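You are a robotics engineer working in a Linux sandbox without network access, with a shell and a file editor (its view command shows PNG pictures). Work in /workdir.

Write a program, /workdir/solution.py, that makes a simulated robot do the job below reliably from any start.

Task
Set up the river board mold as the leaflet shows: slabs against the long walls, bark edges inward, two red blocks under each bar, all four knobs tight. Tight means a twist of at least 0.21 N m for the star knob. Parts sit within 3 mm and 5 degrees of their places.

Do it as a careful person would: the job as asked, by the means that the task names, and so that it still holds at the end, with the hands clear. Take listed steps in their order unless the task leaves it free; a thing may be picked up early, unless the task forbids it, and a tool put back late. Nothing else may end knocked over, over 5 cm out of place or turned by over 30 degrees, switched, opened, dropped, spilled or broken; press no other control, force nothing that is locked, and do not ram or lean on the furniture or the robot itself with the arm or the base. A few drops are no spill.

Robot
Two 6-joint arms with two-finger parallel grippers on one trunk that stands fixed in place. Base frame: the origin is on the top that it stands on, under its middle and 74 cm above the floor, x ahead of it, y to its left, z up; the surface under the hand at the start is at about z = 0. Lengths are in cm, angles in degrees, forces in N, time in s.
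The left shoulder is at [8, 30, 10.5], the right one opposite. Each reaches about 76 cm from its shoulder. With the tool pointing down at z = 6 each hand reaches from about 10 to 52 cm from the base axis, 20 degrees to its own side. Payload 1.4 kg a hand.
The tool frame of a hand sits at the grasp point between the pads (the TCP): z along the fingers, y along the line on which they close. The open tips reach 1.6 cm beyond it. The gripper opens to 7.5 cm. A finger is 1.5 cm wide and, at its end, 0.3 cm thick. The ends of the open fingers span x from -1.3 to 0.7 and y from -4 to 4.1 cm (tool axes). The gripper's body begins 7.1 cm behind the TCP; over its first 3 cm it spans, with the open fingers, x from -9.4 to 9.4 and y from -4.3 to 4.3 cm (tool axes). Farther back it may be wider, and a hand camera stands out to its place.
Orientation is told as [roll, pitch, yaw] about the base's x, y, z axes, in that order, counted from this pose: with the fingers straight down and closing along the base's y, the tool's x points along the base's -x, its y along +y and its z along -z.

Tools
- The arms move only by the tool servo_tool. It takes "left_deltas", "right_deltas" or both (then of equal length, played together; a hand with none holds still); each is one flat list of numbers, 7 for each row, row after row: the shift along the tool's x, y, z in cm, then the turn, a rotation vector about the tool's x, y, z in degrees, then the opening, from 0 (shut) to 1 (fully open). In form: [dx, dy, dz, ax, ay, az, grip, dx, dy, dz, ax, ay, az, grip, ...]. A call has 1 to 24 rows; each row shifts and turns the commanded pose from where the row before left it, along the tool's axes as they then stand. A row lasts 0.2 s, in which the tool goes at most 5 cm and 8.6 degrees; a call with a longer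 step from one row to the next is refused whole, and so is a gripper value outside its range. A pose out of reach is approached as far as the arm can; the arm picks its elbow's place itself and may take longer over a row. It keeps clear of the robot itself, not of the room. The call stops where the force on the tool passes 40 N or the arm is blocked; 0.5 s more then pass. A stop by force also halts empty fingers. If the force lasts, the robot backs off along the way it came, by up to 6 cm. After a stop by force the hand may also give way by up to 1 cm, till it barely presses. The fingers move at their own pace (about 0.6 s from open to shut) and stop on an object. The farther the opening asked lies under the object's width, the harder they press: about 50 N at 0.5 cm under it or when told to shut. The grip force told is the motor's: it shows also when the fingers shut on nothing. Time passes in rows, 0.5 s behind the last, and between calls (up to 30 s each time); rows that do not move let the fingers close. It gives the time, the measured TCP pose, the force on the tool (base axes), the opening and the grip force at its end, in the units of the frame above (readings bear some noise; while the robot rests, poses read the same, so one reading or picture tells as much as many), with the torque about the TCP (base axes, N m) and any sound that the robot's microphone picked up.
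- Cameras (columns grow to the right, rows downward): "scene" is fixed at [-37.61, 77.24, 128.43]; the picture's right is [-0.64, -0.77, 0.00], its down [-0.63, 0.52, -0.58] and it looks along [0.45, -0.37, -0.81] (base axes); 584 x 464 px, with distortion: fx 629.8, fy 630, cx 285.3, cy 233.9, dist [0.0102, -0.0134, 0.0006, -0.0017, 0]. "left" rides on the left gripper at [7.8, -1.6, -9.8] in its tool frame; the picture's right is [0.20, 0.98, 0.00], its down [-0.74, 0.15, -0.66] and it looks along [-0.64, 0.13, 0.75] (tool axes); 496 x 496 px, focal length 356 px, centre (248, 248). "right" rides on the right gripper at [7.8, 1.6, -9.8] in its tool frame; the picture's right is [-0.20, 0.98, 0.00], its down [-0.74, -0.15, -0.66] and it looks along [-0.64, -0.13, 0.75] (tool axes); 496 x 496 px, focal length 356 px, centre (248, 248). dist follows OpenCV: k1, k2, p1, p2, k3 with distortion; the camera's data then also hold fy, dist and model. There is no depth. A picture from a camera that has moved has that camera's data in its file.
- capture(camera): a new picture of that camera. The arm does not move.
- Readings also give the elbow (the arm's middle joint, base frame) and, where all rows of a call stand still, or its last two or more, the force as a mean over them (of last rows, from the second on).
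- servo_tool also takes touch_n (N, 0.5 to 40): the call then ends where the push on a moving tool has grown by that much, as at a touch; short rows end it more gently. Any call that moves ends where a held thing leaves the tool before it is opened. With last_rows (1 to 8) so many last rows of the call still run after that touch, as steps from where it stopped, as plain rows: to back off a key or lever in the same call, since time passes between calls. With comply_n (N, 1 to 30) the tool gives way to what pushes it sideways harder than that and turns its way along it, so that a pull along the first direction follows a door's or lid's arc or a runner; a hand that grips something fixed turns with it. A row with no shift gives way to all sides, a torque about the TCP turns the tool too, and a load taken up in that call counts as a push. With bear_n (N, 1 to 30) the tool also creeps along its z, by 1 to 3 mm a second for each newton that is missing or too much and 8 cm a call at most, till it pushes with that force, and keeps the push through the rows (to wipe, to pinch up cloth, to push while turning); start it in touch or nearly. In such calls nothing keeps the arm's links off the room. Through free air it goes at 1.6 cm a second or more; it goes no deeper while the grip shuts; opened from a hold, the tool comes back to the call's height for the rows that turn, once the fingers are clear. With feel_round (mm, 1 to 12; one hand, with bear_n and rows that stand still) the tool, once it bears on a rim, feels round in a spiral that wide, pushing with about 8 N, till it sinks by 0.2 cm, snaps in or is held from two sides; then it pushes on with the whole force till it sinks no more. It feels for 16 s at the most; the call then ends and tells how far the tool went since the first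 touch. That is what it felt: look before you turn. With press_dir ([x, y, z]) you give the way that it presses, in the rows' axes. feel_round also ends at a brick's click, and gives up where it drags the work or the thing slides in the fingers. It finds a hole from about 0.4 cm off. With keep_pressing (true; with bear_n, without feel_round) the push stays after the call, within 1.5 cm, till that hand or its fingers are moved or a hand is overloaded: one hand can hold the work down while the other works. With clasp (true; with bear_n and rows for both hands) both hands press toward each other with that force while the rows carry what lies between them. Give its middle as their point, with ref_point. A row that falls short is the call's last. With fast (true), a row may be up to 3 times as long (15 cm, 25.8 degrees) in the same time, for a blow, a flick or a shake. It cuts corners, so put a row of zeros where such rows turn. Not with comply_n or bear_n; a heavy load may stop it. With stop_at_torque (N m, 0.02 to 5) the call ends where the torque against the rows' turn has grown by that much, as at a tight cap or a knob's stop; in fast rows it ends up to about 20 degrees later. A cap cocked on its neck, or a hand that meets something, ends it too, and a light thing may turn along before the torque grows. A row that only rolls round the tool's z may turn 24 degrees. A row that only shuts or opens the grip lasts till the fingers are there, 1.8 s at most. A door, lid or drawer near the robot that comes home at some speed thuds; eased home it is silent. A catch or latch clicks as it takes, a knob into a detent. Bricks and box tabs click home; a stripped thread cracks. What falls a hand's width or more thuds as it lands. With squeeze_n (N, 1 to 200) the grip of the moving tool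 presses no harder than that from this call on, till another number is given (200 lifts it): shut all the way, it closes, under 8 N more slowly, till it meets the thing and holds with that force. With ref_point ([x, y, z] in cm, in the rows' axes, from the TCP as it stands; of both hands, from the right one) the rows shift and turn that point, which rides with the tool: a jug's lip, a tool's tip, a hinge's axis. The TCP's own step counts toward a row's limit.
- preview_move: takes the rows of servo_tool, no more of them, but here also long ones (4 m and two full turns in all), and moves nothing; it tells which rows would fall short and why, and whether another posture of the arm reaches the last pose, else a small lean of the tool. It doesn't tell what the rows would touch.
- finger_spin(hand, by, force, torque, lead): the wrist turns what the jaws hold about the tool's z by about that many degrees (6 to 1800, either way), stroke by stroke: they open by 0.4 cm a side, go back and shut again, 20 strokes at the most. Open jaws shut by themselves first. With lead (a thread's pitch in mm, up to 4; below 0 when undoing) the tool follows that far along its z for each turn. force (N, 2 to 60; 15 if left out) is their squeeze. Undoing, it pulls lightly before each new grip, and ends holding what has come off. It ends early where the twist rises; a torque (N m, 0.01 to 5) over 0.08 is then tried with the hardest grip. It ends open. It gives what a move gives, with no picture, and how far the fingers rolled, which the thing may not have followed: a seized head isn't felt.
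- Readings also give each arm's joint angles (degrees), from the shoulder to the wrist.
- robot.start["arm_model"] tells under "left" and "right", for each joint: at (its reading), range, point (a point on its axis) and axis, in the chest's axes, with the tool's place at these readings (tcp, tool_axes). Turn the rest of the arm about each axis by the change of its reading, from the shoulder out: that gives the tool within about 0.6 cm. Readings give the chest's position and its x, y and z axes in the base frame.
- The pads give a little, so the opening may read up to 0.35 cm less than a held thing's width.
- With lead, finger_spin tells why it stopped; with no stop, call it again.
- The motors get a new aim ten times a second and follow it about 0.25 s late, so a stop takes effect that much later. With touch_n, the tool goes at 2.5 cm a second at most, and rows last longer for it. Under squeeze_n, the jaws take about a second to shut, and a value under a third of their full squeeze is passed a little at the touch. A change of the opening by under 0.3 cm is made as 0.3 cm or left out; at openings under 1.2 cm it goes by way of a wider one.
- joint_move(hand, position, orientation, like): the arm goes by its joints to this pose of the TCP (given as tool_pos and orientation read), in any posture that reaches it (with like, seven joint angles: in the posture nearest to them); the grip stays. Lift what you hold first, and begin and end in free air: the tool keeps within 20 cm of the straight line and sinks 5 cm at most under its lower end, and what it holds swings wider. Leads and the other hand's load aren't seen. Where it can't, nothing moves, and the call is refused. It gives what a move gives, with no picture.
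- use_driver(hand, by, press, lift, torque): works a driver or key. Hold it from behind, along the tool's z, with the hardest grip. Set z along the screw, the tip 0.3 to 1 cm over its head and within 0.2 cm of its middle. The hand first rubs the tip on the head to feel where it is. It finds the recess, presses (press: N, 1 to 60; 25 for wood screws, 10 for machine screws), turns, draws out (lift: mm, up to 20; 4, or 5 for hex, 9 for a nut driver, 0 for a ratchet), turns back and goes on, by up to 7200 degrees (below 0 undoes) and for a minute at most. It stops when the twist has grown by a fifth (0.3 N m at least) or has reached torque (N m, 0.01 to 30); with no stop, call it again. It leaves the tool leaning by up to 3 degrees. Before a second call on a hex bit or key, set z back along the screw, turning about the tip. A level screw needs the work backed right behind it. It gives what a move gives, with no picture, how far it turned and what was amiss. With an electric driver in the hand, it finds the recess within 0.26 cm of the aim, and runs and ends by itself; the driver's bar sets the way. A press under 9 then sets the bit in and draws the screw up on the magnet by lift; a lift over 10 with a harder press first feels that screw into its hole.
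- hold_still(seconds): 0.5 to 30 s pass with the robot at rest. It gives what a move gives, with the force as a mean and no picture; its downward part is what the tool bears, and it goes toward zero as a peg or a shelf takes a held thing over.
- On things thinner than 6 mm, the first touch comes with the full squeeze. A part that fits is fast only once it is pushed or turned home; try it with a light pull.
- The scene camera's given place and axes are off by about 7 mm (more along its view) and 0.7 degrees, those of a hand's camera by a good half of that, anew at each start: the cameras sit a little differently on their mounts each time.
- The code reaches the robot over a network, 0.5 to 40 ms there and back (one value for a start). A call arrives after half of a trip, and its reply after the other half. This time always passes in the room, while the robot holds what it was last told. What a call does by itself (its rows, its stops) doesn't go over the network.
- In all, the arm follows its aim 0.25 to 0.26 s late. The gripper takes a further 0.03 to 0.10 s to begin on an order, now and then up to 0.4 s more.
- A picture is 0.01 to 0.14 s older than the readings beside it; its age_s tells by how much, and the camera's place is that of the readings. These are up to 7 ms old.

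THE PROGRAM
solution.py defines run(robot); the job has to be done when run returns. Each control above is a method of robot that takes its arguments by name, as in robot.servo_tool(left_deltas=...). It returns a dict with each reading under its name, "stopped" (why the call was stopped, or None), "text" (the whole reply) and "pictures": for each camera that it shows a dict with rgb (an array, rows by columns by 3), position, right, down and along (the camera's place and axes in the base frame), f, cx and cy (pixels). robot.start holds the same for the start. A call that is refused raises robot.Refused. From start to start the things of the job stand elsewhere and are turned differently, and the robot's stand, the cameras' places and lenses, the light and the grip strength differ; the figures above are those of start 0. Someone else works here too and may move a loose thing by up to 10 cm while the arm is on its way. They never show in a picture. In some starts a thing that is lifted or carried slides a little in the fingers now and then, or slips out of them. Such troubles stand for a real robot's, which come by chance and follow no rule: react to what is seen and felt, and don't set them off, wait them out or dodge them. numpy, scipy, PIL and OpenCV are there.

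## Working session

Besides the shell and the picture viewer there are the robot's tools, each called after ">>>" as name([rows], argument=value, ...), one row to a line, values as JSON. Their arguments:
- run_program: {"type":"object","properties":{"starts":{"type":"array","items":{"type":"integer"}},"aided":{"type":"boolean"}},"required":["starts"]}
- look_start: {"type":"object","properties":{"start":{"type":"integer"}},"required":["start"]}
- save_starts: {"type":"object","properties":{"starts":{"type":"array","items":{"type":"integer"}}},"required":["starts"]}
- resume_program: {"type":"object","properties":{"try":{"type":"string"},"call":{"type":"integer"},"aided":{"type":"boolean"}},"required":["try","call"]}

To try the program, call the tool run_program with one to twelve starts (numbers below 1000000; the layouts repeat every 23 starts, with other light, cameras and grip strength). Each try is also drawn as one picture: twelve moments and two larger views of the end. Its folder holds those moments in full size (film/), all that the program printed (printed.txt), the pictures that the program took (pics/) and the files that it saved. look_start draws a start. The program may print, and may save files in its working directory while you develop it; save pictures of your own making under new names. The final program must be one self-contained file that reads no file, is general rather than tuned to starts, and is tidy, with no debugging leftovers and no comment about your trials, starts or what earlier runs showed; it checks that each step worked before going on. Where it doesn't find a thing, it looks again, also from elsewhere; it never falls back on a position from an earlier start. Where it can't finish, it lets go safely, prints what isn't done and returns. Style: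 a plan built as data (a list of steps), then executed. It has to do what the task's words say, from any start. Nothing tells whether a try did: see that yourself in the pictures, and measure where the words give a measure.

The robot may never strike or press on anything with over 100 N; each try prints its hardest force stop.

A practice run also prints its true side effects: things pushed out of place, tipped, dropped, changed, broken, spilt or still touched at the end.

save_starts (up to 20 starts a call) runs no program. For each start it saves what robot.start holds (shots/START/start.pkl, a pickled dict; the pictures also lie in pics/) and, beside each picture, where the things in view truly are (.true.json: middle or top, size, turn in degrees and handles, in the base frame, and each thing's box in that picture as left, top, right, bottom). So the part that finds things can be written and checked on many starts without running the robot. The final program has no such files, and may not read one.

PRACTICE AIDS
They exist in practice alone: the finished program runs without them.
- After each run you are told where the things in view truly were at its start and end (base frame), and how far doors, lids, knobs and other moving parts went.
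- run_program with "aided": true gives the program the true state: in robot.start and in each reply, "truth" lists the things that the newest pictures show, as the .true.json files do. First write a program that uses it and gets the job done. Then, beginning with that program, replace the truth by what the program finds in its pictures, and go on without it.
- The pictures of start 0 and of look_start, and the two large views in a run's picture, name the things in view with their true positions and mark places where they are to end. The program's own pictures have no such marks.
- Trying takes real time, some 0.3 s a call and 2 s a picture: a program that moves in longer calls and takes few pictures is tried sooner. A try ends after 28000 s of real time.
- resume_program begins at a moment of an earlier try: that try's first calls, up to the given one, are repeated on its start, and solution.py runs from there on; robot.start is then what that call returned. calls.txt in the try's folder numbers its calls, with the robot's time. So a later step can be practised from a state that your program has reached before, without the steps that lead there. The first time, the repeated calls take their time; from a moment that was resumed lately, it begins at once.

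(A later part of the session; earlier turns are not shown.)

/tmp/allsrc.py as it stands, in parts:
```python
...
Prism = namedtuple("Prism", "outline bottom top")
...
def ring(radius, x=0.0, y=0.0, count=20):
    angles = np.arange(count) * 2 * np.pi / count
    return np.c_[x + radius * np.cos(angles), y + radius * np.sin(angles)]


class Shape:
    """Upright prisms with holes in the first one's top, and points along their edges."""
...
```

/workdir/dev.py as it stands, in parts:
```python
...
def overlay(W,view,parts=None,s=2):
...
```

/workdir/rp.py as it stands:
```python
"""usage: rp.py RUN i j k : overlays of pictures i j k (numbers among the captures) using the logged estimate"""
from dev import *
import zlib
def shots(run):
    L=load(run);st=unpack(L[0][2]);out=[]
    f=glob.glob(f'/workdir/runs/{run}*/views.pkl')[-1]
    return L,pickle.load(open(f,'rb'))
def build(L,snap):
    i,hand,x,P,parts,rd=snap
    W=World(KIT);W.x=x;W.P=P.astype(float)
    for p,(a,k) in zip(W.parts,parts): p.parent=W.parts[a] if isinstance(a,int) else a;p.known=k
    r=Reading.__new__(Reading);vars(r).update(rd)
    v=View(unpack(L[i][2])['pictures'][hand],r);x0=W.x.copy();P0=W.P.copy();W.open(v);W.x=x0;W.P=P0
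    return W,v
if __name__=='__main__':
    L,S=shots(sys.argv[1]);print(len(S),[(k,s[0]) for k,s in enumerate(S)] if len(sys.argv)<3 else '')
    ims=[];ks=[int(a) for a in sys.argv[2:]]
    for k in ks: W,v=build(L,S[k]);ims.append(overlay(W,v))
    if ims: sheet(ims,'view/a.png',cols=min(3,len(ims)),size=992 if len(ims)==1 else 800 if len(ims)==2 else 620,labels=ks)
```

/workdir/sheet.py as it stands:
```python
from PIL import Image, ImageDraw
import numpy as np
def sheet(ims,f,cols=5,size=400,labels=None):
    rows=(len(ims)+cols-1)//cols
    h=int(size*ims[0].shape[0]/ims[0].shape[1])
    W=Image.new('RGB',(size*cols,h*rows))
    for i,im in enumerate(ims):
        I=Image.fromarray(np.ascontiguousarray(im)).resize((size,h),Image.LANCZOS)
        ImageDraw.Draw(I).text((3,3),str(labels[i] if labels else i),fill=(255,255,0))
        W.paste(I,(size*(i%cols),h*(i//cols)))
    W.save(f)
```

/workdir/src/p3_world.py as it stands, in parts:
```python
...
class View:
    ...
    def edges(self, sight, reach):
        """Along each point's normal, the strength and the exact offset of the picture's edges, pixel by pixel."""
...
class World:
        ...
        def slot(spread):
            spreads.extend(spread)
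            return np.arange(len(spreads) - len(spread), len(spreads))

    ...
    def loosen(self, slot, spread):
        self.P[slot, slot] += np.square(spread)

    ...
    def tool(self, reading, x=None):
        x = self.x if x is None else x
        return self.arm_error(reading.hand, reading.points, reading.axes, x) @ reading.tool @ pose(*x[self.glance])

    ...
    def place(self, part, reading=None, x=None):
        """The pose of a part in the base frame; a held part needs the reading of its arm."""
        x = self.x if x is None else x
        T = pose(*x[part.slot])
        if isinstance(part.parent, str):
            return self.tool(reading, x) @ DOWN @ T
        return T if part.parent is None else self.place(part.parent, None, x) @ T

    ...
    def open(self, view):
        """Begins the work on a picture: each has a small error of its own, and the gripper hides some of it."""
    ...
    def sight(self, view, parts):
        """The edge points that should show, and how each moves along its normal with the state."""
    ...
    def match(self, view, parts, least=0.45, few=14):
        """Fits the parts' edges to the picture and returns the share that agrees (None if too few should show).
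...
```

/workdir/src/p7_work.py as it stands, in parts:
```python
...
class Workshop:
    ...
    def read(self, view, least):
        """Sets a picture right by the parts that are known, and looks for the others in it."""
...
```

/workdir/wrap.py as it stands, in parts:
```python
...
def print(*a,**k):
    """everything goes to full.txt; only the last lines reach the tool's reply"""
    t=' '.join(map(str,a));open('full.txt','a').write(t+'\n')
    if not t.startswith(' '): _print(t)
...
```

>>> run_program(starts=[6,7,8,9,10,11,12,13,14,15,16,17], aided=true)

```text
start 6: the program ran to its end; ended at 1136 s after 613 calls; force stops 0; side effects: none; picture: runs/023_start6/film.png
truly, at the start (base frame, cm): mold base middle [28.8, 30.8, 3.8], turned 179.0 degrees; long white wall middle [36.5, 51.0, 1.5], turned -1.0 degrees; yellow end wall middle [17.5, 64.9, 1.5], turned -67.0 degrees; clamp bar middle [36.9, 63.0, 0.5], turned 79.0 degrees; long white wall middle [35.0, 56.5, 1.5], turned 0.0 degrees; yellow end wall middle [43.5, 73.6, 1.5], turned -84.0 degrees; clamp bar middle [35.0, -5.4, 0.5], turned -90.0 degrees; dark walnut slab middle [31.5, 11.4, 0.9], turned 169.0 degrees; pale maple slab middle [38.6, 2.5, 0.9], turned 174.0 degrees; red block middle [10.4, -11.2, 0.6], turned 24.0 degrees; red block middle [33.0, -14.6, 0.6], turned -88.0 degrees; red block middle [23.6, -0.8, 0.6], turned -168.0 degrees; red block middle [52.5, -5.3, 0.6], turned -71.0 degrees; star knob middle [32.4, 69.4, 1.0], turned 162.0 degrees; star knob middle [20.4, -9.2, 1.0], turned -7.0 degrees; star knob middle [26.8, -15.6, 1.0], turned 123.0 degrees
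truly, at the end (base frame, cm): mold base middle [28.8, 30.8, 3.8], turned 179.0 degrees; long white wall middle [29.0, 37.9, 3.7], turned -1.0 degrees; yellow end wall middle [40.4, 30.7, 3.7], turned -1.0 degrees; clamp bar middle [36.9, 63.0, 0.5], turned 79.0 degrees; long white wall middle [28.8, 23.8, 3.7], turned 179.0 degrees; yellow end wall middle [17.3, 31.1, 3.7], turned -1.0 degrees; dark walnut slab middle [28.8, 27.2, 3.1], turned 179.0 degrees; pale maple slab middle [29.2, 34.4, 3.1], turned -1.0 degrees; red block middle [23.6, 34.8, 4.6], turned -66.0 degrees; red block middle [22.9, 27.1, 4.6], turned -177.0 degrees; red block middle [34.4, 45.8, 0.6], turned -78.0 degrees; red block middle [35.1, 26.8, 4.6], turned -159.0 degrees; star knob middle [32.4, 69.4, 1.0], turned 162.0 degrees; star knob middle [26.8, -15.6, 1.0], turned 123.0 degrees; yellow paint jar middle [28.0, -32.0, 5.1], turned -112.0 degrees; leaflet middle [62.8, 34.3, 13.3], turned -86.0 degrees
survey 17 [-0.55 -0.02  0.34  1.02  1.6  -1.25]
Trouble with the block: the block is off its place
Trouble with the block: the block is off its place
Trouble with the block: the block is off its place
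Trouble with the block: the block does not show in the fingers
Trouble with the block: the block does not show in the fingers
Trouble with the block: the block is off its place
Trouble with the block: the block is off its place
Trouble with the block: the block does not show in the fingers
Trouble with the block: the block is off its place
Trouble with the block: the block does not show in the fingers
Not done: blocks on the slabs; bars over the studs; knobs tight
calls 614 pics 147 real 1779 robot 1665

start 7: the program ran to its end; ended at 1263 s after 688 calls; force stops 1, the hardest at 42 N; side effects: none; picture: runs/023_start7/film.png
truly, at the start (base frame, cm): mold base middle [31.4, 33.5, 3.8], turned -15.0 degrees; long white wall middle [32.8, 51.6, 1.5], turned 3.0 degrees; yellow end wall middle [28.3, 69.9, 1.5], turned -91.0 degrees; clamp bar middle [33.1, 62.6, 0.5], turned -89.0 degrees; long white wall middle [33.2, 56.8, 1.5], turned 0.0 degrees; yellow end wall middle [42.9, 73.7, 1.5], turned -111.0 degrees; clamp bar middle [35.0, -4.6, 0.5], turned -92.0 degrees; dark walnut slab middle [38.2, 12.3, 0.9], turned 158.0 degrees; pale maple slab middle [43.5, 1.5, 0.9], turned -5.0 degrees; red block middle [28.2, 1.6, 0.6], turned 49.0 degrees; red block middle [30.3, -15.4, 0.6], turned -51.0 degrees; red block middle [36.9, -10.0, 0.6], turned -77.0 degrees; red block middle [37.9, -15.7, 0.6], turned -33.0 degrees; star knob middle [28.0, 74.7, 1.0], turned -27.0 degrees; star knob middle [18.6, 74.5, 1.0], turned -156.0 degrees; star knob middle [11.1, -11.1, 1.0], turned -162.0 degrees
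truly, at the end (base frame, cm): mold base middle [31.4, 33.5, 3.8], turned -15.0 degrees; long white wall middle [33.4, 40.3, 3.7], turned -15.0 degrees; yellow end wall middle [20.4, 36.5, 3.7], turned -15.0 degrees; clamp bar middle [33.1, 62.6, 0.5], turned -89.0 degrees; long white wall middle [29.7, 26.7, 3.7], turned 165.0 degrees; yellow end wall middle [42.6, 30.3, 3.7], turned -15.0 degrees; clamp bar middle [35.0, -4.6, 0.5], turned -92.0 degrees; dark walnut slab middle [30.8, 29.9, 3.1], turned 165.0 degrees; pale maple slab middle [32.7, 36.9, 3.1], turned -15.0 degrees; red block middle [26.0, 15.5, 0.6], turned 47.0 degrees; red block middle [26.8, 38.9, 4.6], turned 25.0 degrees; red block middle [32.4, 10.9, 0.6], turned 13.0 degrees; red block middle [36.6, 27.9, 4.6], turned 42.0 degrees; star knob middle [28.0, 74.7, 1.0], turned -27.0 degrees; star knob middle [18.6, 74.5, 1.0], turned -156.0 degrees; star knob middle [11.1, -11.1, 1.0], turned -162.0 degrees
survey 17 [ 1.22 -0.59 -0.34 -1.59  2.28  2.42]
Trouble with the long wall: the long wall is off its place
Trouble with the long wall: the long wall does not go in
While clearing a hand: the left arm was stopped: stopped in row 9 (left hand): the force on the tool passed its limit at 42 N (the readings are from after the stop); the commanded pose is now the measured one
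Trouble with the block: the block does not show in the fingers
Trouble with the block: the block does not show in the fingers
Trouble with the block: the block is off its place
Trouble with the block: the block does not show in the fingers
Trouble with the block: the block does not show in the fingers
Trouble with the block: the block does not show in the fingers
Trouble with the block: the block is off its place
Trouble with the block: the block is off its place
Trouble with the block: the block does not show in the fingers
Trouble with the block: the block does not show in the fingers
Trouble with the block: the block does not show in the fingers
Trouble with the block: the block does not show in the fingers
Not done: blocks on the slabs; bars over the studs; knobs tight
calls 689 pics 159 real 2003 robot 1871

start 8: the program ran to its end; ended at 1377 s after 700 calls; force stops 0; side effects: none; picture: runs/023_start8/film.png
truly, at the start (base frame, cm): mold base middle [24.2, 26.9, 3.8], turned -87.0 degrees; long white wall middle [27.5, 46.3, 1.5], turned 2.0 degrees; yellow end wall middle [8.8, 57.3, 1.5], turned -59.0 degrees; clamp bar middle [34.8, 58.6, 0.5], turned -98.0 degrees; long white wall middle [31.6, 53.0, 1.5], turned -1.0 degrees; yellow end wall middle [37.9, 64.0, 1.5], turned -95.0 degrees; clamp bar middle [32.2, -9.2, 0.5], turned -94.0 degrees; dark walnut slab middle [30.6, 6.4, 0.9], turned -179.0 degrees; pale maple slab middle [34.3, -2.3, 0.9], turned 173.0 degrees; red block middle [10.7, 0.0, 0.6], turned 49.0 degrees; red block middle [14.9, -13.0, 0.6], turned -117.0 degrees; red block middle [23.8, -14.2, 0.6], turned -89.0 degrees; red block middle [30.0, -15.2, 0.6], turned 93.0 degrees; star knob middle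 [18.1, 64.6, 1.0], turned 163.0 degrees; star knob middle [32.7, 73.7, 1.0], turned 98.0 degrees; star knob middle [5.1, -9.3, 1.0], turned -62.0 degrees
truly, at the end (base frame, cm): mold base middle [24.2, 26.9, 3.8], turned -87.0 degrees; long white wall middle [31.2, 27.3, 3.7], turned -87.0 degrees; yellow end wall middle [23.6, 38.5, 3.7], turned -87.0 degrees; clamp bar middle [34.8, 58.6, 0.5], turned -98.0 degrees; long white wall middle [17.1, 26.6, 3.7], turned 93.0 degrees; yellow end wall middle [24.6, 15.4, 3.7], turned -87.0 degrees; clamp bar middle [32.2, -9.2, 0.5], turned -94.0 degrees; dark walnut slab middle [27.8, 27.4, 3.1], turned -87.0 degrees; pale maple slab middle [20.5, 26.5, 3.1], turned 93.0 degrees; red block middle [20.7, 20.7, 4.6], turned 52.0 degrees; red block middle [28.0, 33.2, 4.6], turned 156.0 degrees; red block middle [19.3, 32.6, 4.6], turned 1.0 degrees; red block middle [19.3, 33.0, 5.8], turned -79.0 degrees; star knob middle [18.1, 64.6, 1.0], turned 163.0 degrees; star knob middle [32.7, 73.7, 1.0], turned 98.0 degrees; star knob middle [5.1, -9.3, 1.0], turned -62.0 degrees
survey 17 [ 0.14 -0.16  0.31  1.78  0.79 -0.65]
Trouble with the block: the block is off its place
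Trouble with the block: the block does not show in the fingers
Trouble with the block: the block does not show in the fingers
Trouble with the block: the block is off its place
Trouble with the block: the block does not show in the fingers
Trouble with the block: the block is off its place
Trouble with the block: the block is not in the fingers
Trouble with the block: the block does not show in the fingers
Trouble with the block: the block does not show in the fingers
Trouble with the block: the block was not found
Trouble with the block: the block does not show at its place
Trouble with the block: the block was not found
Not done: blocks on the slabs; bars over the studs; knobs tight
calls 701 pics 181 real 1824 robot 1711

start 9: the program ran to its end; ended at 1454 s after 808 calls; force stops 0; side effects: none; picture: runs/023_start9/film.png
truly, at the start (base frame, cm): mold base middle [28.4, 28.2, 3.8], turned 179.0 degrees; long white wall middle [39.8, 44.5, 1.5], turned -4.0 degrees; yellow end wall middle [27.8, 73.0, 1.5], turned 52.0 degrees; clamp bar middle [22.8, 61.0, 0.5], turned -90.0 degrees; long white wall middle [32.3, 52.7, 1.5], turned -3.0 degrees; yellow end wall middle [41.0, 68.6, 1.5], turned -24.0 degrees; clamp bar middle [33.2, -3.5, 0.5], turned -87.0 degrees; dark walnut slab middle [35.1, 12.4, 0.9], turned 175.0 degrees; pale maple slab middle [31.6, 2.7, 0.9], turned 177.0 degrees; red block middle [16.6, -7.2, 0.6], turned 161.0 degrees; red block middle [35.6, -11.3, 0.6], turned -80.0 degrees; red block middle [45.9, -0.8, 0.6], turned 118.0 degrees; red block middle [43.9, -17.4, 0.6], turned 62.0 degrees; star knob middle [11.3, 74.2, 1.0], turned -29.0 degrees; star knob middle [20.2, 83.9, 1.0], turned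 135.0 degrees; star knob middle [31.2, -18.2, 1.0], turned -102.0 degrees
truly, at the end (base frame, cm): mold base middle [28.4, 28.2, 3.8], turned 179.0 degrees; long white wall middle [28.2, 21.1, 3.7], turned 179.0 degrees; yellow end wall middle [39.9, 27.9, 3.7], turned -1.0 degrees; clamp bar middle [22.8, 61.0, 0.5], turned -90.0 degrees; long white wall middle [28.4, 35.3, 3.7], turned -1.0 degrees; yellow end wall middle [16.7, 28.5, 3.7], turned 179.0 degrees; clamp bar middle [33.2, -3.5, 0.5], turned -87.0 degrees; dark walnut slab middle [28.0, 24.6, 3.1], turned 179.0 degrees; pale maple slab middle [28.1, 31.8, 3.1], turned -1.0 degrees; red block middle [32.3, 49.7, 0.6], turned -19.0 degrees; red block middle [22.5, 32.2, 4.6], turned -172.0 degrees; red block middle [27.4, 43.1, 0.6], turned 116.0 degrees; red block middle [34.5, 32.1, 4.6], turned 152.0 degrees; star knob middle [11.3, 74.2, 1.0], turned -29.0 degrees; star knob middle [20.2, 83.9, 1.0], turned 135.0 degrees; star knob middle [31.2, -18.2, 1.0], turned -102.0 degrees
survey 17 [-0.17 -0.3   0.07  0.11 -2.06 -1.15]
Trouble with the block: the block does not show in the fingers
Trouble with the block: the block is off its place
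Trouble with the block: the block does not show in the fingers
Trouble with the block: the block is off its place
Trouble with the block: the block does not show in the fingers
Trouble with the block: the block does not show in the fingers
Trouble with the block: the block is off its place
Trouble with the block: the block is off its place
Trouble with the block: the block is off its place
Trouble with the block: the block is off its place
Trouble with the block: the block is off its place
Trouble with the block: the block is off its place
Trouble with the block: the block does not show in the fingers
Trouble with the block: the block is off its place
Trouble with the block: the block is off its place
Trouble with the block: the block is off its place
Trouble with the block: the block does not show in the fingers
Trouble with the block: the block does not show in the fingers
Not done: blocks on the slabs; bars over the studs; knobs tight
calls 809 pics 195 real 2259 robot 2107

start 10: the program ran to its end; ended at 1930 s after 864 calls; force stops 0; side effects: none; picture: runs/023_start10/film.png
truly, at the start (base frame, cm): mold base middle [32.5, 29.2, 3.8], turned -162.0 degrees; long white wall middle [33.3, 50.1, 1.5], turned 0.0 degrees; yellow end wall middle [12.6, 65.8, 1.5], turned -36.0 degrees; clamp bar middle [32.4, 63.5, 0.5], turned -89.0 degrees; long white wall middle [32.1, 57.3, 1.5], turned 4.0 degrees; yellow end wall middle [37.0, 71.8, 1.5], turned -63.0 degrees; clamp bar middle [43.3, -3.5, 0.5], turned -91.0 degrees; dark walnut slab middle [36.5, 9.2, 0.9], turned 180.0 degrees; pale maple slab middle [35.1, 2.5, 0.9], turned -179.0 degrees; red block middle [19.5, -1.0, 0.6], turned 142.0 degrees; red block middle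 [25.6, -6.6, 0.6], turned -114.0 degrees; red block middle [37.4, -11.5, 0.6], turned 102.0 degrees; red block middle [47.1, -9.9, 0.6], turned -108.0 degrees; star knob middle [21.3, 73.2, 1.0], turned -96.0 degrees; star knob middle [14.4, 77.7, 1.0], turned 118.0 degrees; star knob middle [22.5, -17.2, 1.0], turned 156.0 degrees
truly, at the end (base frame, cm): mold base middle [32.5, 29.2, 3.8], turned -162.0 degrees; long white wall middle [30.4, 35.9, 3.7], turned 18.0 degrees; yellow end wall middle [21.4, 25.8, 3.7], turned -163.0 degrees; clamp bar middle [38.2, 31.0, 5.7], turned 18.0 degrees; long white wall middle [34.6, 22.5, 3.7], turned -162.0 degrees; yellow end wall middle [43.5, 32.9, 3.7], turned -163.0 degrees; clamp bar middle [26.8, 27.4, 5.7], turned -162.0 degrees; dark walnut slab middle [33.3, 25.7, 3.1], turned -162.0 degrees; pale maple slab middle [31.7, 32.6, 3.1], turned 17.0 degrees; red block middle [37.0, 34.7, 4.6], turned -40.0 degrees; red block middle [38.9, 27.2, 4.6], turned -30.0 degrees; red block middle [27.9, 23.7, 4.6], turned 179.0 degrees; star knob middle [24.7, 34.1, 7.1], turned -87.0 degrees; star knob middle [36.1, 37.7, 7.1], turned 36.0 degrees; star knob middle [40.4, 24.4, 7.1], turned 14.0 degrees; star knob middle [28.9, 20.7, 7.1], turned 55.0 degrees
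survey 17 [ 0.5  -0.31  0.15  2.11  0.5   0.59]
Trouble with the block: the block is off its place
Trouble with the block: the block is off its place
Trouble with the block: the mold is not where it was
Trouble with the block: the block does not show in the fingers
The mold is set up.
calls 865 pics 147 real 3423 robot 3311

start 11: the program ran to its end; ended at 1985 s after 926 calls; force stops 1, the hardest at 40 N; side effects: none; picture: runs/023_start11/film.png
truly, at the start (base frame, cm): mold base middle [32.5, 29.3, 3.8], turned -92.0 degrees; long white wall middle [19.7, 50.7, 1.5], turned 174.0 degrees; yellow end wall middle [4.1, 69.4, 1.5], turned -72.0 degrees; clamp bar middle [33.2, 64.6, 0.5], turned -90.0 degrees; long white wall middle [23.4, 56.7, 1.5], turned -2.0 degrees; yellow end wall middle [37.8, 77.0, 1.5], turned -134.0 degrees; clamp bar middle [30.8, -4.0, 0.5], turned -84.0 degrees; dark walnut slab middle [30.0, 9.8, 0.9], turned -180.0 degrees; pale maple slab middle [29.5, 3.4, 0.9], turned 178.0 degrees; red block middle [18.6, -3.5, 0.6], turned -92.0 degrees; red block middle [24.0, -11.1, 0.6], turned 123.0 degrees; red block middle [36.5, -18.7, 0.6], turned 76.0 degrees; red block middle [45.7, -6.9, 0.6], turned -37.0 degrees; star knob middle [16.8, 75.5, 1.0], turned -165.0 degrees; star knob middle [28.8, 78.3, 1.0], turned 178.0 degrees; star knob middle [8.6, -6.0, 1.0], turned 55.0 degrees
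truly, at the end (base frame, cm): mold base middle [32.5, 29.3, 3.8], turned -92.0 degrees; long white wall middle [25.4, 29.4, 3.7], turned 88.0 degrees; yellow end wall middle [33.0, 40.7, 3.7], turned -92.0 degrees; clamp bar middle [32.3, 23.2, 5.7], turned -92.0 degrees; long white wall middle [39.5, 29.0, 3.7], turned -92.0 degrees; yellow end wall middle [32.2, 17.6, 3.7], turned -92.0 degrees; clamp bar middle [32.6, 35.2, 5.7], turned -92.0 degrees; dark walnut slab middle [28.8, 29.1, 3.1], turned 88.0 degrees; pale maple slab middle [36.1, 28.8, 3.1], turned -92.0 degrees; red block middle [36.2, 23.1, 4.6], turned -90.0 degrees; red block middle [36.5, 34.6, 4.6], turned 123.0 degrees; red block middle [28.5, 35.3, 4.6], turned 77.0 degrees; red block middle [28.4, 23.2, 4.6], turned 39.0 degrees; star knob middle [25.7, 35.5, 7.1], turned -85.0 degrees; star knob middle [25.3, 23.5, 7.1], turned -173.0 degrees; star knob middle [39.7, 35.1, 7.1], turned -129.0 degrees
survey 17 [-0.55 -0.1   0.62  2.63  1.79  0.72]
Trouble with the walnut slab: the left arm was stopped: stopped in row 1 (left hand): the force on the tool passed its limit at 40 N (the readings are from after the stop); the commanded pose is now the measured one
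Trouble with the block: the block is off its place
Trouble with the block: the block does not show in the fingers
Trouble with the block: the block does not show in the fingers
Trouble with the block: the block is off its place
Trouble with the block: the block is off its place
Trouble with the block: the block is off its place
Trouble with the block: the block does not show in the fingers
Trouble with the block: the block is off its place
The mold is set up.
calls 927 pics 165 real 3407 robot 3279

start 12: the program ran to its end; ended at 1154 s after 616 calls; force stops 1, the hardest at 40 N; side effects: none; picture: runs/023_start12/film.png
truly, at the start (base frame, cm): mold base middle [32.0, 23.3, 3.8], turned -1.0 degrees; long white wall middle [28.3, 41.2, 1.5], turned -3.0 degrees; yellow end wall middle [13.1, 56.6, 1.5], turned -46.0 degrees; clamp bar middle [31.1, 57.5, 0.5], turned -102.0 degrees; long white wall middle [25.3, 46.6, 1.5], turned 0.0 degrees; yellow end wall middle [41.2, 70.6, 1.5], turned 178.0 degrees; clamp bar middle [37.4, -7.7, 0.5], turned -87.0 degrees; dark walnut slab middle [42.5, 7.1, 0.9], turned 171.0 degrees; pale maple slab middle [35.0, -2.4, 0.9], turned 180.0 degrees; red block middle [12.1, -14.7, 0.6], turned -106.0 degrees; red block middle [24.3, -16.9, 0.6], turned -99.0 degrees; red block middle [45.7, -14.5, 0.6], turned -74.0 degrees; red block middle [50.5, -5.4, 0.6], turned 95.0 degrees; star knob middle [23.0, 65.0, 1.0], turned -67.0 degrees; star knob middle [34.1, 72.0, 1.0], turned -11.0 degrees; star knob middle [20.7, -23.5, 1.0], turned -39.0 degrees
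truly, at the end (base frame, cm): mold base middle [32.0, 23.3, 3.8], turned -1.0 degrees; long white wall middle [32.0, 30.4, 3.7], turned -1.0 degrees; yellow end wall middle [20.3, 23.4, 3.7], turned 179.0 degrees; clamp bar middle [31.1, 57.5, 0.5], turned -102.0 degrees; long white wall middle [31.8, 16.2, 3.7], turned 179.0 degrees; yellow end wall middle [43.4, 23.3, 3.7], turned -1.0 degrees; clamp bar middle [37.4, -7.7, 0.5], turned -87.0 degrees; dark walnut slab middle [31.7, 19.7, 3.1], turned 179.0 degrees; pale maple slab middle [31.7, 26.8, 3.1], turned -1.0 degrees; red block middle [37.9, 19.3, 4.6], turned 163.0 degrees; red block middle [25.3, 27.5, 4.6], turned 79.0 degrees; red block middle [43.0, 37.6, 0.6], turned 105.0 degrees; star knob middle [23.0, 65.0, 1.0], turned -67.0 degrees; star knob middle [34.1, 72.0, 1.0], turned -11.0 degrees; star knob middle [20.7, -23.5, 1.0], turned -39.0 degrees; star knob middle [30.0, -26.4, 1.0], turned 90.0 degrees
survey 17 [ 0.08 -0.28  0.29  1.82  0.57  4.11]
Trouble with the block: the block is off its place
Trouble with the block: the right arm was stopped: stopped in row 5 (right hand): the force on the tool passed its limit at 40 N (the readings are from after the stop); the commanded pose is now the measured one
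Trouble with the block: the block does not show in the fingers
Trouble with the block: the block is off its place
Trouble with the block: the block does not show in the fingers
Trouble with the block: the block does not show in the fingers
Trouble with the block: the block does not show in the fingers
Trouble with the block: the block does not show in the fingers
Trouble with the block: the block does not show in the fingers
Trouble with the block: the block is off its place
Trouble with the block: the block does not show in the fingers
Trouble with the block: the block does not show in the fingers
Not done: blocks on the slabs; bars over the studs; knobs tight
calls 617 pics 136 real 1799 robot 1683

start 13: the program ran to its end; ended at 1273 s after 688 calls; force stops 0; side effects: none; picture: runs/023_start13/film.png
truly, at the start (base frame, cm): mold base middle [33.7, 23.1, 3.8], turned -14.0 degrees; long white wall middle [35.0, 40.5, 1.5], turned 0.0 degrees; yellow end wall middle [23.3, 64.6, 1.5], turned 110.0 degrees; clamp bar middle [29.1, 51.4, 0.5], turned -97.0 degrees; long white wall middle [32.1, 45.3, 1.5], turned -2.0 degrees; yellow end wall middle [46.1, 63.7, 1.5], turned -19.0 degrees; clamp bar middle [42.5, -15.1, 0.5], turned 111.0 degrees; dark walnut slab middle [42.1, 2.0, 0.9], turned 169.0 degrees; pale maple slab middle [27.4, -6.7, 0.9], turned 179.0 degrees; red block middle [9.7, -16.6, 0.6], turned 141.0 degrees; red block middle [29.3, -19.8, 0.6], turned -146.0 degrees; star knob middle [22.0, 71.6, 1.0], turned 56.0 degrees; star knob middle [35.5, 57.2, 1.0], turned -172.0 degrees; star knob middle [26.1, -29.3, 1.0], turned -138.0 degrees; star knob middle [36.0, -31.2, 1.0], turned 143.0 degrees; green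 paint jar middle [43.0, -40.0, 5.1], turned -96.0 degrees
truly, at the end (base frame, cm): mold base middle [33.7, 23.1, 3.8], turned -14.0 degrees; long white wall middle [31.9, 16.2, 3.7], turned 166.0 degrees; yellow end wall middle [44.9, 20.1, 3.7], turned -15.0 degrees; clamp bar middle [29.1, 51.4, 0.5], turned -97.0 degrees; long white wall middle [35.5, 29.9, 3.7], turned -14.0 degrees; yellow end wall middle [22.5, 26.0, 3.7], turned -15.0 degrees; clamp bar middle [42.5, -15.1, 0.5], turned 111.0 degrees; dark walnut slab middle [34.9, 26.5, 3.1], turned -14.0 degrees; pale maple slab middle [32.5, 19.6, 3.1], turned 166.0 degrees; red block middle [9.3, -16.8, 0.6], turned 140.0 degrees; red block middle [38.7, 17.7, 4.6], turned -174.0 degrees; red block middle [37.7, 37.0, 0.6], turned 40.0 degrees; red block middle [29.4, 28.3, 4.6], turned 19.0 degrees; star knob middle [22.0, 71.6, 1.0], turned 56.0 degrees; star knob middle [35.5, 57.2, 1.0], turned -172.0 degrees; star knob middle [26.1, -29.3, 1.0], turned -138.0 degrees
survey 17 [ 0.1  -0.29  0.09 -1.16  0.18  0.41]
Trouble with the block: the block is not in the fingers
Trouble with the block: the block is off its place
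Trouble with the block: the block is not in the fingers
Trouble with the block: the block is off its place
Trouble with the block: the block does not show in the fingers
Trouble with the block: the block does not show in the fingers
Trouble with the block: the block is off its place
SLID block [-0.32 -0.05 -0.77 -0.01  0.03 -0.  ]
Trouble with the block: the block is not in the fingers
Trouble with the block: the block does not show in the fingers
Trouble with the block: the block does not show in the fingers
Trouble with the block: the block is not in the fingers
Trouble with the block: the block is off its place
Trouble with the block: the block is not in the fingers
Trouble with the block: the block does not show in the fingers
Trouble with the block: the block is not in the fingers
Not done: blocks on the slabs; bars over the studs; knobs tight
calls 689 pics 160 real 1911 robot 1796

start 14: the program ran to its end; ended at 2001 s after 906 calls; force stops 1, the hardest at 41 N; side effects: none; picture: runs/023_start14/film.png
truly, at the start (base frame, cm): mold base middle [36.0, 35.0, 3.8], turned -2.0 degrees; long white wall middle [28.9, 50.0, 1.5], turned 0.0 degrees; yellow end wall middle [25.2, 69.7, 1.5], turned -93.0 degrees; clamp bar middle [34.5, 63.2, 0.5], turned -84.0 degrees; long white wall middle [36.7, 56.2, 1.5], turned -3.0 degrees; yellow end wall middle [44.6, 76.4, 1.5], turned -54.0 degrees; clamp bar middle [42.4, -3.9, 0.5], turned -80.0 degrees; dark walnut slab middle [35.3, 15.9, 0.9], turned -172.0 degrees; pale maple slab middle [28.8, 3.9, 0.9], turned 0.0 degrees; red block middle [8.4, -1.4, 0.6], turned -107.0 degrees; red block middle [20.4, -8.3, 0.6], turned -70.0 degrees; red block middle [26.2, -1.6,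 0.6], turned -29.0 degrees; red block middle [31.0, -5.8, 0.6], turned -173.0 degrees; star knob middle [30.7, 79.4, 1.0], turned -148.0 degrees; star knob middle [8.9, -11.7, 1.0], turned -17.0 degrees; star knob middle [43.5, -19.7, 1.0], turned -26.0 degrees
truly, at the end (base frame, cm): mold base middle [36.0, 35.1, 3.8], turned -2.0 degrees; long white wall middle [36.2, 42.1, 3.7], turned -2.0 degrees; yellow end wall middle [47.5, 34.6, 3.7], turned -2.0 degrees; clamp bar middle [30.0, 35.3, 5.7], turned 178.0 degrees; long white wall middle [35.7, 28.0, 3.7], turned 178.0 degrees; yellow end wall middle [24.3, 35.5, 3.7], turned 178.0 degrees; clamp bar middle [42.0, 34.9, 5.7], turned -2.0 degrees; dark walnut slab middle [35.5, 31.5, 3.1], turned 178.0 degrees; pale maple slab middle [35.8, 38.7, 3.1], turned -2.0 degrees; red block middle [41.9, 38.8, 4.6], turned 72.0 degrees; red block middle [29.8, 31.5, 4.6], turned -119.0 degrees; red block middle [30.2, 39.2, 4.6], turned -84.0 degrees; star knob middle [42.2, 41.9, 7.1], turned 94.0 degrees; star knob middle [41.7, 27.9, 7.1], turned -105.0 degrees; star knob middle [29.7, 28.3, 7.1], turned 20.0 degrees; star knob middle [30.2, 42.3, 7.1], turned 50.0 degrees
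survey 17 [-0.48 -0.4  -0.06 -1.81  0.3  -0.12]
Trouble with the block: the left arm was stopped: stopped in row 6 (left hand): the force on the tool passed its limit at 41 N (the readings are from after the stop); the commanded pose is now the measured one
Trouble with the block: the block is off its place
Trouble with the block: the block does not show in the fingers
Trouble with the block: the block is off its place
Trouble with the block: the block is off its place
The mold is set up.
calls 907 pics 156 real 3454 robot 3321

start 15: the program ran to its end; ended at 1040 s after 543 calls; force stops 0; side effects: none; picture: runs/023_start15/film.png
truly, at the start (base frame, cm): mold base middle [32.2, 24.6, 3.8], turned 173.0 degrees; long white wall middle [35.4, 41.7, 1.5], turned -2.0 degrees; yellow end wall middle [15.8, 49.8, 1.5], turned -165.0 degrees; clamp bar middle [36.6, 54.5, 0.5], turned 92.0 degrees; long white wall middle [35.0, 46.5, 1.5], turned 0.0 degrees; yellow end wall middle [43.5, 59.0, 1.5], turned -90.0 degrees; clamp bar middle [37.6, -13.5, 0.5], turned -84.0 degrees; dark walnut slab middle [34.2, 4.3, 0.9], turned -169.0 degrees; pale maple slab middle [45.6, -5.6, 0.9], turned 176.0 degrees; red block middle [14.3, -24.0, 0.6], turned 143.0 degrees; red block middle [22.2, -10.0, 0.6], turned -80.0 degrees; red block middle [21.4, -21.7, 0.6], turned 19.0 degrees; red block middle [34.7, -19.8, 0.6], turned -116.0 degrees; star knob middle [33.0, 72.3, 1.0], turned 146.0 degrees; star knob middle [32.1, 61.7, 1.0], turned 88.0 degrees; star knob middle [37.2, -28.1, 1.0], turned -103.0 degrees
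truly, at the end (base frame, cm): mold base middle [32.2, 24.6, 3.8], turned 173.0 degrees; long white wall middle [32.9, 31.6, 3.7], turned -7.0 degrees; yellow end wall middle [20.7, 26.1, 3.7], turned -6.0 degrees; clamp bar middle [36.6, 54.5, 0.5], turned 92.0 degrees; long white wall middle [31.4, 17.6, 3.7], turned 173.0 degrees; yellow end wall middle [43.6, 23.2, 3.7], turned 174.0 degrees; clamp bar middle [37.6, -13.5, 0.5], turned -84.0 degrees; dark walnut slab middle [32.0, 20.9, 3.1], turned 174.0 degrees; pale maple slab middle [32.3, 28.1, 3.1], turned -7.0 degrees; red block middle [26.8, 29.2, 4.6], turned 105.0 degrees; red block middle [26.2, 21.4, 4.6], turned 4.0 degrees; red block middle [38.3, 20.1, 4.6], turned 39.0 degrees; red block middle [38.6, 27.6, 4.6], turned -33.0 degrees; star knob middle [33.0, 72.3, 1.0], turned 146.0 degrees; star knob middle [32.1, 61.7, 1.0], turned 88.0 degrees; star knob middle [37.2, -28.1, 1.0], turned -103.0 degrees
survey 16 [ 0.28 -0.35 -0.27 -1.56  1.08 -0.35]
Trouble with the block: the block does not show in the fingers
Trouble with the block: the block is off its place
Trouble with the block: the block does not show in the fingers
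Trouble with the block: the block is off its place
Trouble with the block: the block is off its place
Trouble with the block: the block is off its place
Not done: blocks on the slabs; bars over the studs; knobs tight
calls 544 pics 133 real 1608 robot 1506

start 16: the program ran to its end; ended at 1131 s after 599 calls; force stops 0; side effects: none; picture: runs/023_start16/film.png
truly, at the start (base frame, cm): mold base middle [33.9, 32.1, 3.8], turned 19.0 degrees; long white wall middle [34.4, 50.6, 1.5], turned -1.0 degrees; yellow end wall middle [34.1, 71.7, 1.5], turned 85.0 degrees; clamp bar middle [35.0, 62.5, 0.5], turned -90.0 degrees; long white wall middle [33.7, 56.9, 1.5], turned 5.0 degrees; yellow end wall middle [47.0, 75.8, 1.5], turned 175.0 degrees; clamp bar middle [32.3, -4.5, 0.5], turned 75.0 degrees; dark walnut slab middle [33.0, 10.6, 0.9], turned 179.0 degrees; pale maple slab middle [34.6, 3.4, 0.9], turned -177.0 degrees; red block middle [12.1, 4.5, 0.6], turned 17.0 degrees; red block middle [37.1, -15.1, 0.6], turned -102.0 degrees; red block middle [27.9, -12.6, 0.6], turned -68.0 degrees; red block middle [50.4, 1.4, 0.6], turned -111.0 degrees; star knob middle [21.6, 74.8, 1.0], turned -158.0 degrees; star knob middle [30.2, 79.1, 1.0], turned -58.0 degrees; star knob middle [24.8, -17.6, 1.0], turned 97.0 degrees
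truly, at the end (base frame, cm): mold base middle [33.9, 32.1, 3.8], turned 19.0 degrees; long white wall middle [31.5, 38.8, 3.7], turned 19.0 degrees; yellow end wall middle [22.9, 28.3, 3.7], turned 19.0 degrees; clamp bar middle [35.0, 62.5, 0.5], turned -90.0 degrees; long white wall middle [36.2, 25.4, 3.7], turned -161.0 degrees; yellow end wall middle [44.8, 35.8, 3.7], turned -160.0 degrees; clamp bar middle [32.3, -4.5, 0.5], turned 75.0 degrees; dark walnut slab middle [34.8, 28.6, 3.1], turned -161.0 degrees; pale maple slab middle [32.5, 35.3, 3.1], turned 19.0 degrees; red block middle [38.0, 37.6, 4.6], turned 8.0 degrees; red block middle [26.7, 33.5, 4.6], turned 99.0 degrees; red block middle [29.4, 26.6, 4.6], turned 70.0 degrees; red block middle [40.8, 30.5, 4.6], turned 178.0 degrees; star knob middle [21.6, 74.8, 1.0], turned -158.0 degrees; star knob middle [30.2, 79.1, 1.0], turned -58.0 degrees; star knob middle [24.8, -17.6, 1.0], turned 97.0 degrees
survey 17 [-0.   -0.54  0.27  1.75  0.49  2.42]
Trouble with the end wall: the end wall does not go in
Trouble with the block: the block is off its place
Trouble with the block: the block is off its place
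Trouble with the block: the block does not show in the fingers
Trouble with the block: the block does not show in the fingers
Trouble with the block: the block does not show in the fingers
Trouble with the block: the block is off its place
Trouble with the block: the block is off its place
Trouble with the block: the block is off its place
Not done: blocks on the slabs; bars over the studs; knobs tight
calls 600 pics 146 real 1849 robot 1755

start 17: the program ran to its end; ended at 1279 s after 476 calls; force stops 0; side effects: none; picture: runs/023_start17/film.png
truly, at the start (base frame, cm): mold base middle [32.3, 27.4, 3.8], turned 166.0 degrees; long white wall middle [23.4, 48.8, 1.5], turned -1.0 degrees; yellow end wall middle [35.8, 72.6, 1.5], turned -85.0 degrees; clamp bar middle [35.7, 62.4, 0.5], turned -83.0 degrees; long white wall middle [31.4, 55.2, 1.5], turned -4.0 degrees; yellow end wall middle [41.9, 66.7, 1.5], turned -90.0 degrees; clamp bar middle [36.6, -2.9, 0.5], turned -91.0 degrees; dark walnut slab middle [35.9, 10.0, 0.9], turned 178.0 degrees; pale maple slab middle [29.9, 3.4, 0.9], turned -178.0 degrees; red block middle [10.3, -5.2, 0.6], turned -107.0 degrees; red block middle [17.9, -3.9, 0.6], turned -121.0 degrees; red block middle [48.7, -2.9, 0.6], turned 98.0 degrees; red block middle [58.4, -5.8, 0.6], turned 164.0 degrees; star knob middle [5.0, 65.6, 1.0], turned 110.0 degrees; star knob middle [42.3, 77.6, 1.0], turned 101.0 degrees; star knob middle [28.4, -16.8, 1.0], turned -125.0 degrees
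truly, at the end (base frame, cm): mold base middle [32.3, 27.4, 3.8], turned 166.0 degrees; long white wall middle [33.9, 34.2, 3.7], turned -14.0 degrees; yellow end wall middle [35.8, 72.6, 1.5], turned -85.0 degrees; clamp bar middle [35.7, 62.4, 0.5], turned -83.0 degrees; long white wall middle [34.0, 48.2, 1.3], turned -40.0 degrees; yellow end wall middle [41.9, 66.7, 1.5], turned -90.0 degrees; clamp bar middle [36.6, -2.9, 0.5], turned -91.0 degrees; dark walnut slab middle [35.9, 10.0, 0.9], turned 178.0 degrees; pale maple slab middle [29.9, 3.4, 0.9], turned -178.0 degrees; red block middle [10.3, -5.2, 0.6], turned -107.0 degrees; red block middle [17.9, -3.9, 0.6], turned -121.0 degrees; red block middle [48.7, -2.9, 0.6], turned 98.0 degrees; red block middle [58.4, -5.8, 0.6], turned 164.0 degrees; star knob middle [5.0, 65.6, 1.0], turned 110.0 degrees; star knob middle [28.4, -16.8, 1.0], turned -125.0 degrees; star knob middle [45.3, -20.4, 1.0], turned 141.0 degrees
survey 17 [ 0.71 -0.33 -0.17 -2.26  0.59  3.84]
Trouble with the long wall: the left arm was stopped: stopped in row 18 (left hand): the held thing left the tool; the commanded pose is now the measured one
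Trouble with the long wall: the long wall was not found
Trouble with the long wall: the long wall was not found
Trouble with the long wall: the long wall was not found
Trouble with the long wall: the long wall was not found
Not done: long walls over the studs; end walls in the slots; slabs against the long walls; blocks on the slabs; bars over the studs; knobs tight
calls 477 pics 146 real 1392 robot 1270
```

```bash
cd /workdir; for s in 6 15; do echo == $s; grep -v "pic \|settle\|follow base\|checkp" runs/023_start$s/full.txt | awk '/pick block/{f=1} /pick bar/{f=0} f' | cut -c1-130 | head -60; done
```

```text
== 6
 pick block left [24.39 -0.45  0.01] moved 0.13 0.1
   follow block 1.0 0.075
   held [-0.01  0.07 -1.97  1.52  1.02 89.98] 2.21
   follow block 0.87 0.075
   follow block 0.91 0.3
   held [-0.08  0.08 -2.    1.91  0.72 90.  ] 2.21
  sink -0.55 [-0.65 -1.21 -2.83] [0.65 1.21 2.83] [-0.1  0.9  2.1]
   follow block 0.95 0.0
   held [-0.36  0.12 -1.69  0.67 -0.92 89.93] 2.21
  touch [-0.78  0.91 -0.02] ('true', array([-1.69,  1.02,  1.  ]))
  sink -0.55 [-1.45 -0.12 -0.54] [1.45 0.12 0.54] [ 0.2 -0.3  4.7]
   follow block 0.91 0.0
   held [-0.35  0.12 -1.66  0.23 -1.46 89.91] 2.21
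  touch [-1.31  0.4  -0.01] ('true', array([-1.67,  0.02, -0.  ]))
  sink -0.55 [-1.84 -0.41  0.03] [1.84 0.41 0.03] [-0.2  0.8  5.3]
   follow block 0.74 0.0
   follow block 0.95 0.3
   held [-0.14  0.08 -1.9  -1.99 -0.23 89.96] 2.21
  touch [-2.13 -2.63 -2.27] ('true', array([-2.65, -0.99,  1.  ]))
  sink -0.55 [-1.41  1.08 -2.15] [1.41 1.08 2.15] [-1.9  1.6  2.8]
   follow block 0.9 0.0
   held [-0.27  0.13 -1.68 -1.51 -1.57 90.01] 2.21
  touch [-0.97  1.57 -0.03] ('true', array([-1.71,  2.02, -0.  ]))
   follow block 0.96 0.2
 INSPECT block [ 2.54  1.67 -0.09] [2.54 1.67 0.09] ('true', array([ 2.29,  2.09, -0.  ]))
Trouble with the block: the block is off its place
   follow block 1.0 0.5
 pick block left [ 11.38 -10.91  -0.  ] moved 0.18 0.3
   follow block 1.0 0.075
   held [ 0.37  0.04 -1.99 -0.62 -1.34 -0.01] 2.21
   follow block 0.95 0.075
   held [ 0.47  0.09 -1.97 -0.76 -1.48 -0.01] 2.21
  sink -0.55 [ 0.32  0.76 -3.61] [0.32 0.76 3.61] [-0.8  0.5  0.9]
   follow block 0.92 0.0
   held [ 0.2   0.09 -1.65 -1.64  2.92 -0.01] 2.21
  touch [-2.41  1.01 -0.03] ('true', array([-3.04, -0.36,  1.  ]))
  sink -0.55 [ 0.27  2.13 -0.01] [0.27 2.13 0.01] [ 0.3 -0.8  1.6]
   follow block 0.96 0.0
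   held [ 0.16  0.07 -1.67 -2.42  3.76  0.04] 2.21
  touch [ 0.25  1.57 -0.03] ('true', array([-1.05,  0.67,  1.  ]))
  sink -0.55 [0.02 2.39 0.02] [0.02 2.39 0.02] [ 0.1 -0.2  2.3]
   follow block 0.96 0.0
   held [ 0.18  0.08 -1.65 -2.77  4.    0.06] 2.21
  touch [-0.05  2.64 -0.02] ('true', array([-2.07,  1.65,  2.  ]))
  sink -0.55 [-0.17  1.6   0.16] [0.17 1.6  0.16] [-0.2  1.1  1.4]
   follow block 0.94 0.0
   held [ 0.23  0.05 -1.66 -2.97  3.61  0.08] 2.21
  touch [ 0.29  1.3  -0.01] ('true', array([-2.04, -0.35,  2.  ]))
   follow block 0.86 0.2
   follow block 0.86 0.7
 INSPECT block [-1.78  1.19 -0.07] [1.78 1.19 0.07] ('true', array([-2.05,  0.65, -0.  ]))
Trouble with the block: the block is off its place
   follow block 0.89 0.5
 pick block left [ 34.33 -14.06  -0.  ] moved 0.41 0.1
   follow block 1.0 0.075
   held [-0.19  0.03 -2.   -0.35 23.53  0.14] 2.21
   follow block 1.0 0.075
   held [-0.2   0.07 -2.01 -0.5  23.69  0.2 ] 2.21
  sink -0.55 [ 0.53 -2.11 -2.22] [0.53 2.11 2.22] [-0.1  1.4  1. ]
   follow block 1.0 0.0
== 15
 pick block left [22.63 -9.8   0.  ] moved 0.08 0.2
   follow block 1.0 0.075
   held [ 0.27  0.06 -2.12  0.08 -1.91  0.  ] 2.22
   follow block 0.97 0.075
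   held [ 0.2   0.07 -2.13  0.34 -1.97  0.01] 2.22
  sink -0.55 [ 0.59 -0.72 -4.17] [0.59 0.72 4.17] [0.3 0.  1.4]
   follow block 0.88 0.0
   follow block None 0.3
   held [-0.08  0.1  -1.79  1.39 -0.5   0.03] 2.22
  touch [-2.38 -0.77 -0.03] ('true', array([-2.42, -1.61, -0.  ]))
  sink -0.55 [-0.47 -0.99 -0.45] [0.47 0.99 0.45] [-0.6  0.2  4. ]
   follow block 0.75 0.0
   follow block 0.77 0.3
   held [-0.14  0.09 -1.72  1.94  0.85  0.06] 2.22
  touch [-0.32 -1.13 -0.  ] ('true', array([-0.32, -2.36, -0.  ]))
   follow block 0.82 0.2
   follow block 0.82 0.7
 INSPECT block [-0.2   1.09 -0.01] [0.2  1.09 0.01] ('true', array([-0.68,  0.62, -0.  ]))
   follow block 0.98 0.5
 pick block left [ 21.56 -21.98  -0.01] moved 0.50 0.3
   follow block 0.93 0.075
   held [ -0.74   0.17  -1.91  19.72  -8.77 118.48] 2.1
   follow block 0.83 0.075
   follow block 0.84 0.3
   follow block 0.83 0.8999999999999999
   held [ -0.72   0.16  -1.87  20.12  -9.62 118.45] 2.1
  sink -0.55 [ 0.21 -0.9  -1.64] [0.21 0.9  1.64] [-1.3 -0.5  1.6]
   follow block None 0.0
   follow block None 0.3
Trouble with the block: the block does not show in the fingers
 set down [46.3  38.47  0.06 -0.   -0.01 -0.  ]
   follow block 0.84 0.5
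 pick block right [ 35.4  -19.32   0.  ] moved 0.42 0.1
   follow block 1.0 0.075
   held [ 0.1  -0.03 -2.04 -0.02  3.69  0.  ] 2.22
 set down [26.65 -5.14  0.17  0.01 -0.   -0.  ]
   follow block 0.84 0.5
 pick block left [26.56 -5.28 -0.  ] moved 0.17 0.1
   follow block 1.0 0.075
   held [ 0.33  0.04 -1.96 -0.12  2.37  0.  ] 2.22
   follow block 0.95 0.075
   held [ 0.28  0.06 -2.07  0.07  2.49 -0.  ] 2.22
  sink -0.55 [-0.87 -2.34 -2.41] [0.87 2.34 2.41] [2.4 0.9 0.5]
   follow block 0.72 0.0
   follow block 1.0 0.3
   held [ 0.38  0.11 -2.18  0.68 -3.02 -0.04] 2.22
  touch [ 1.03 -1.66 -3.16] ('true', array([-2.17, -1.97,  1.  ]))
  sink -0.55 [ 1.03 -2.37 -3.28] [1.03 2.37 3.28] [0.1 0.  1. ]
   follow block 0.8 0.0
   follow block None 0.3
   held [ 0.21  0.09 -1.85  1.29 -4.1   0.03] 2.22
  touch [-0.68 -2.56 -0.04] ('true', array([-1.06, -2.84,  2.  ]))
  sink -0.55 [ 0.76 -3.71 -0.9 ] [0.76 3.71 0.9 ] [1.  0.1 1.4]
   follow block 0.77 0.0
   follow block None 0.3
   held [ 0.19  0.04 -1.76  1.69 -5.07  0.05] 2.22
  touch [ 0.96 -3.79 -0.01] ('true', array([ 1.05, -3.59,  1.  ]))
  sink -0.55 [ 0.48 -2.38 -0.28] [0.48 2.38 0.28] [0.8 1.2 2.2]
   follow block 0.77 0.0
   follow block None 0.3
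```

```bash
cd /workdir && grep -h -A12 '"red block"' shots/0/pics/*scene.true.json | tr -d ' \n' | cut -c1-400; echo; cat > t27.py <<'E'
from dev import *
from rp import *
def resid(W,v,p):
    S=W.sight(v,[p]);st,off=v.edges(S,3);j=(st*np.exp(-.5*(off/1.5)**2)).argmax(1);r=np.arange(len(j));return np.mean(st[r,j]*np.exp(-.5*(off[r,j]/.5)**2))
opts=[(r,1.2) for r in (1.14,1.16,1.18,1.2,1.22)]+[(1.18,h) for h in (1.1,1.15,1.25)]
res={o:[] for o in opts}
for r in ('023_start6','023_start9','023_start15','023_start16'):
    L,S=shots(r);txt=open(f'runs/{r}/full.txt').read().split('\n');ks=[]
    for l in txt:
        if '[pic' in l: k=int(l.split()[1][:-1])
        if 'INSPECT block' in l: ks.append(k)
    for k in ks:
        W,v=build(L,S[k]);c=W.tool(v.reading)[:3,3]
        p=min((p for p in W.parts if p.kind=='block' and p.parent is W.base),key=lambda p:np.linalg.norm(W.place(p)[:3,3]-c))
        x,P=W.x.copy(),W.P.copy()
        for o in opts:
            W.x=x.copy();W.x[p.slot[2]]=4;W.P=0*P;W.loosen(p.slot,[.2,.2,0,0,0,0])
            p.shape=Shape([Prism(ring(o[0],count=28),0,o[1])],period=0)
            W.match(v,[p],0);res[o].append(resid(W,v,p))
for o in opts: print(o,'%.3f'%np.mean(res[o]),np.array(res[o])[:24])
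E
python3 t27.py; grep -n "pic\|touch\|None" runs/023_start15/full.txt | awk '/touch|None/{print prev, $0} /pic/{prev=$0}' | head -12 | cut -c1-120
```

```text
{"time_s":0.0,"things":[{"name":"moldbase","centre":[34.3,31.3,3.8],"size":[30.0,20.0,7.6],"yaw":-9.0,"tilt":0,"foot_top_z":[0.0,7.6],"box":[173,188,292,318]},{"name":"longwhitewall","centre":[40.1,49.8,1.5],"size":[27.0,2.6,3.0],"yaw":-1.0,"tilt":0,"foot_top_z":[0.0,3.0],"box":[124,231,197,321]},{"name":"yellowendwall","centre":[12.4,55.2,1.5],"size":[1.2,12.6,3.0],"yaw":-136.0,"tilt":0,"foot_top

(1.14, 1.2) 0.396 [0.33 0.38 0.6  0.28 0.32 0.33 0.32 0.35 0.3  0.37 0.41 0.39 0.44 0.58 0.46 0.29 0.25 0.52 0.33 0.25 0.49 0.48 0.35 0.41]
(1.16, 1.2) 0.501 [0.49 0.53 0.51 0.46 0.49 0.47 0.48 0.55 0.5  0.42 0.5  0.55 0.5  0.55 0.53 0.48 0.43 0.51 0.47 0.42 0.5  0.59 0.48 0.61]
(1.18, 1.2) 0.542 [0.59 0.56 0.48 0.66 0.58 0.68 0.54 0.67 0.61 0.49 0.44 0.61 0.47 0.52 0.51 0.49 0.53 0.61 0.62 0.48 0.55 0.59 0.45 0.6 ]
(1.2, 1.2) 0.532 [0.57 0.66 0.43 0.57 0.63 0.59 0.62 0.57 0.67 0.63 0.66 0.55 0.67 0.41 0.48 0.6  0.66 0.52 0.59 0.54 0.51 0.52 0.54 0.47]
(1.22, 1.2) 0.428 [0.42 0.47 0.34 0.39 0.46 0.4  0.52 0.37 0.45 0.49 0.66 0.34 0.62 0.18 0.34 0.57 0.58 0.28 0.43 0.59 0.34 0.3  0.52 0.29]
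(1.18, 1.1) 0.591 [0.69 0.6  0.57 0.7  0.65 0.63 0.54 0.73 0.66 0.54 0.44 0.72 0.44 0.72 0.64 0.49 0.49 0.71 0.66 0.42 0.69 0.74 0.52 0.65]
(1.18, 1.15) 0.576 [0.66 0.61 0.45 0.69 0.62 0.69 0.57 0.74 0.65 0.5  0.49 0.68 0.48 0.58 0.57 0.52 0.54 0.62 0.65 0.47 0.6  0.66 0.51 0.67]
(1.18, 1.25) 0.522 [0.55 0.58 0.56 0.65 0.59 0.65 0.49 0.59 0.6  0.54 0.43 0.59 0.47 0.53 0.54 0.44 0.51 0.6  0.64 0.44 0.59 0.59 0.45 0.52]
338:    [pic 65] 342:   follow block None 0.3
338:    [pic 65] 344:  touch [-2.38 -0.77 -0.03] ('true', array([-2.42, -1.61, -0.  ]))
347:    [pic 66] 353:  touch [-0.32 -1.13 -0.  ] ('true', array([-0.32, -2.36, -0.  ]))
379:    [pic 71] 382:   follow block None 0.0
379:    [pic 71] 383:   follow block None 0.3
414:    [pic 77] 419:  touch [ 1.03 -1.66 -3.16] ('true', array([-2.17, -1.97,  1.  ]))
422:    [pic 78] 426:   follow block None 0.3
422:    [pic 78] 428:  touch [-0.68 -2.56 -0.04] ('true', array([-1.06, -2.84,  2.  ]))
432:    [pic 79] 436:   follow block None 0.3
432:    [pic 79] 438:  touch [ 0.96 -3.79 -0.01] ('true', array([ 1.05, -3.59,  1.  ]))
442:    [pic 80] 445:   follow block None 0.3
442:    [pic 80] 447:  touch [ 0.67 -2.41 -0.  ] ('true', array([-0.07, -2.72,  1.  ]))
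```

```bash
cd /workdir && cat > t28.py <<'E'
from rp import *
L,S=shots(sys.argv[1]);ims=[];ks=[int(a) for a in sys.argv[2:]]
for k in ks:
    W,v=build(L,S[k]);im=overlay(W,v,s=4);ims.append(im[600:1250,660:1310])
sheet(ims,'view/a.png',cols=3,size=600,labels=ks)
E
python3 t28.py 023_start15 64 65 66 71 77 79
```

```text
(no output)
```

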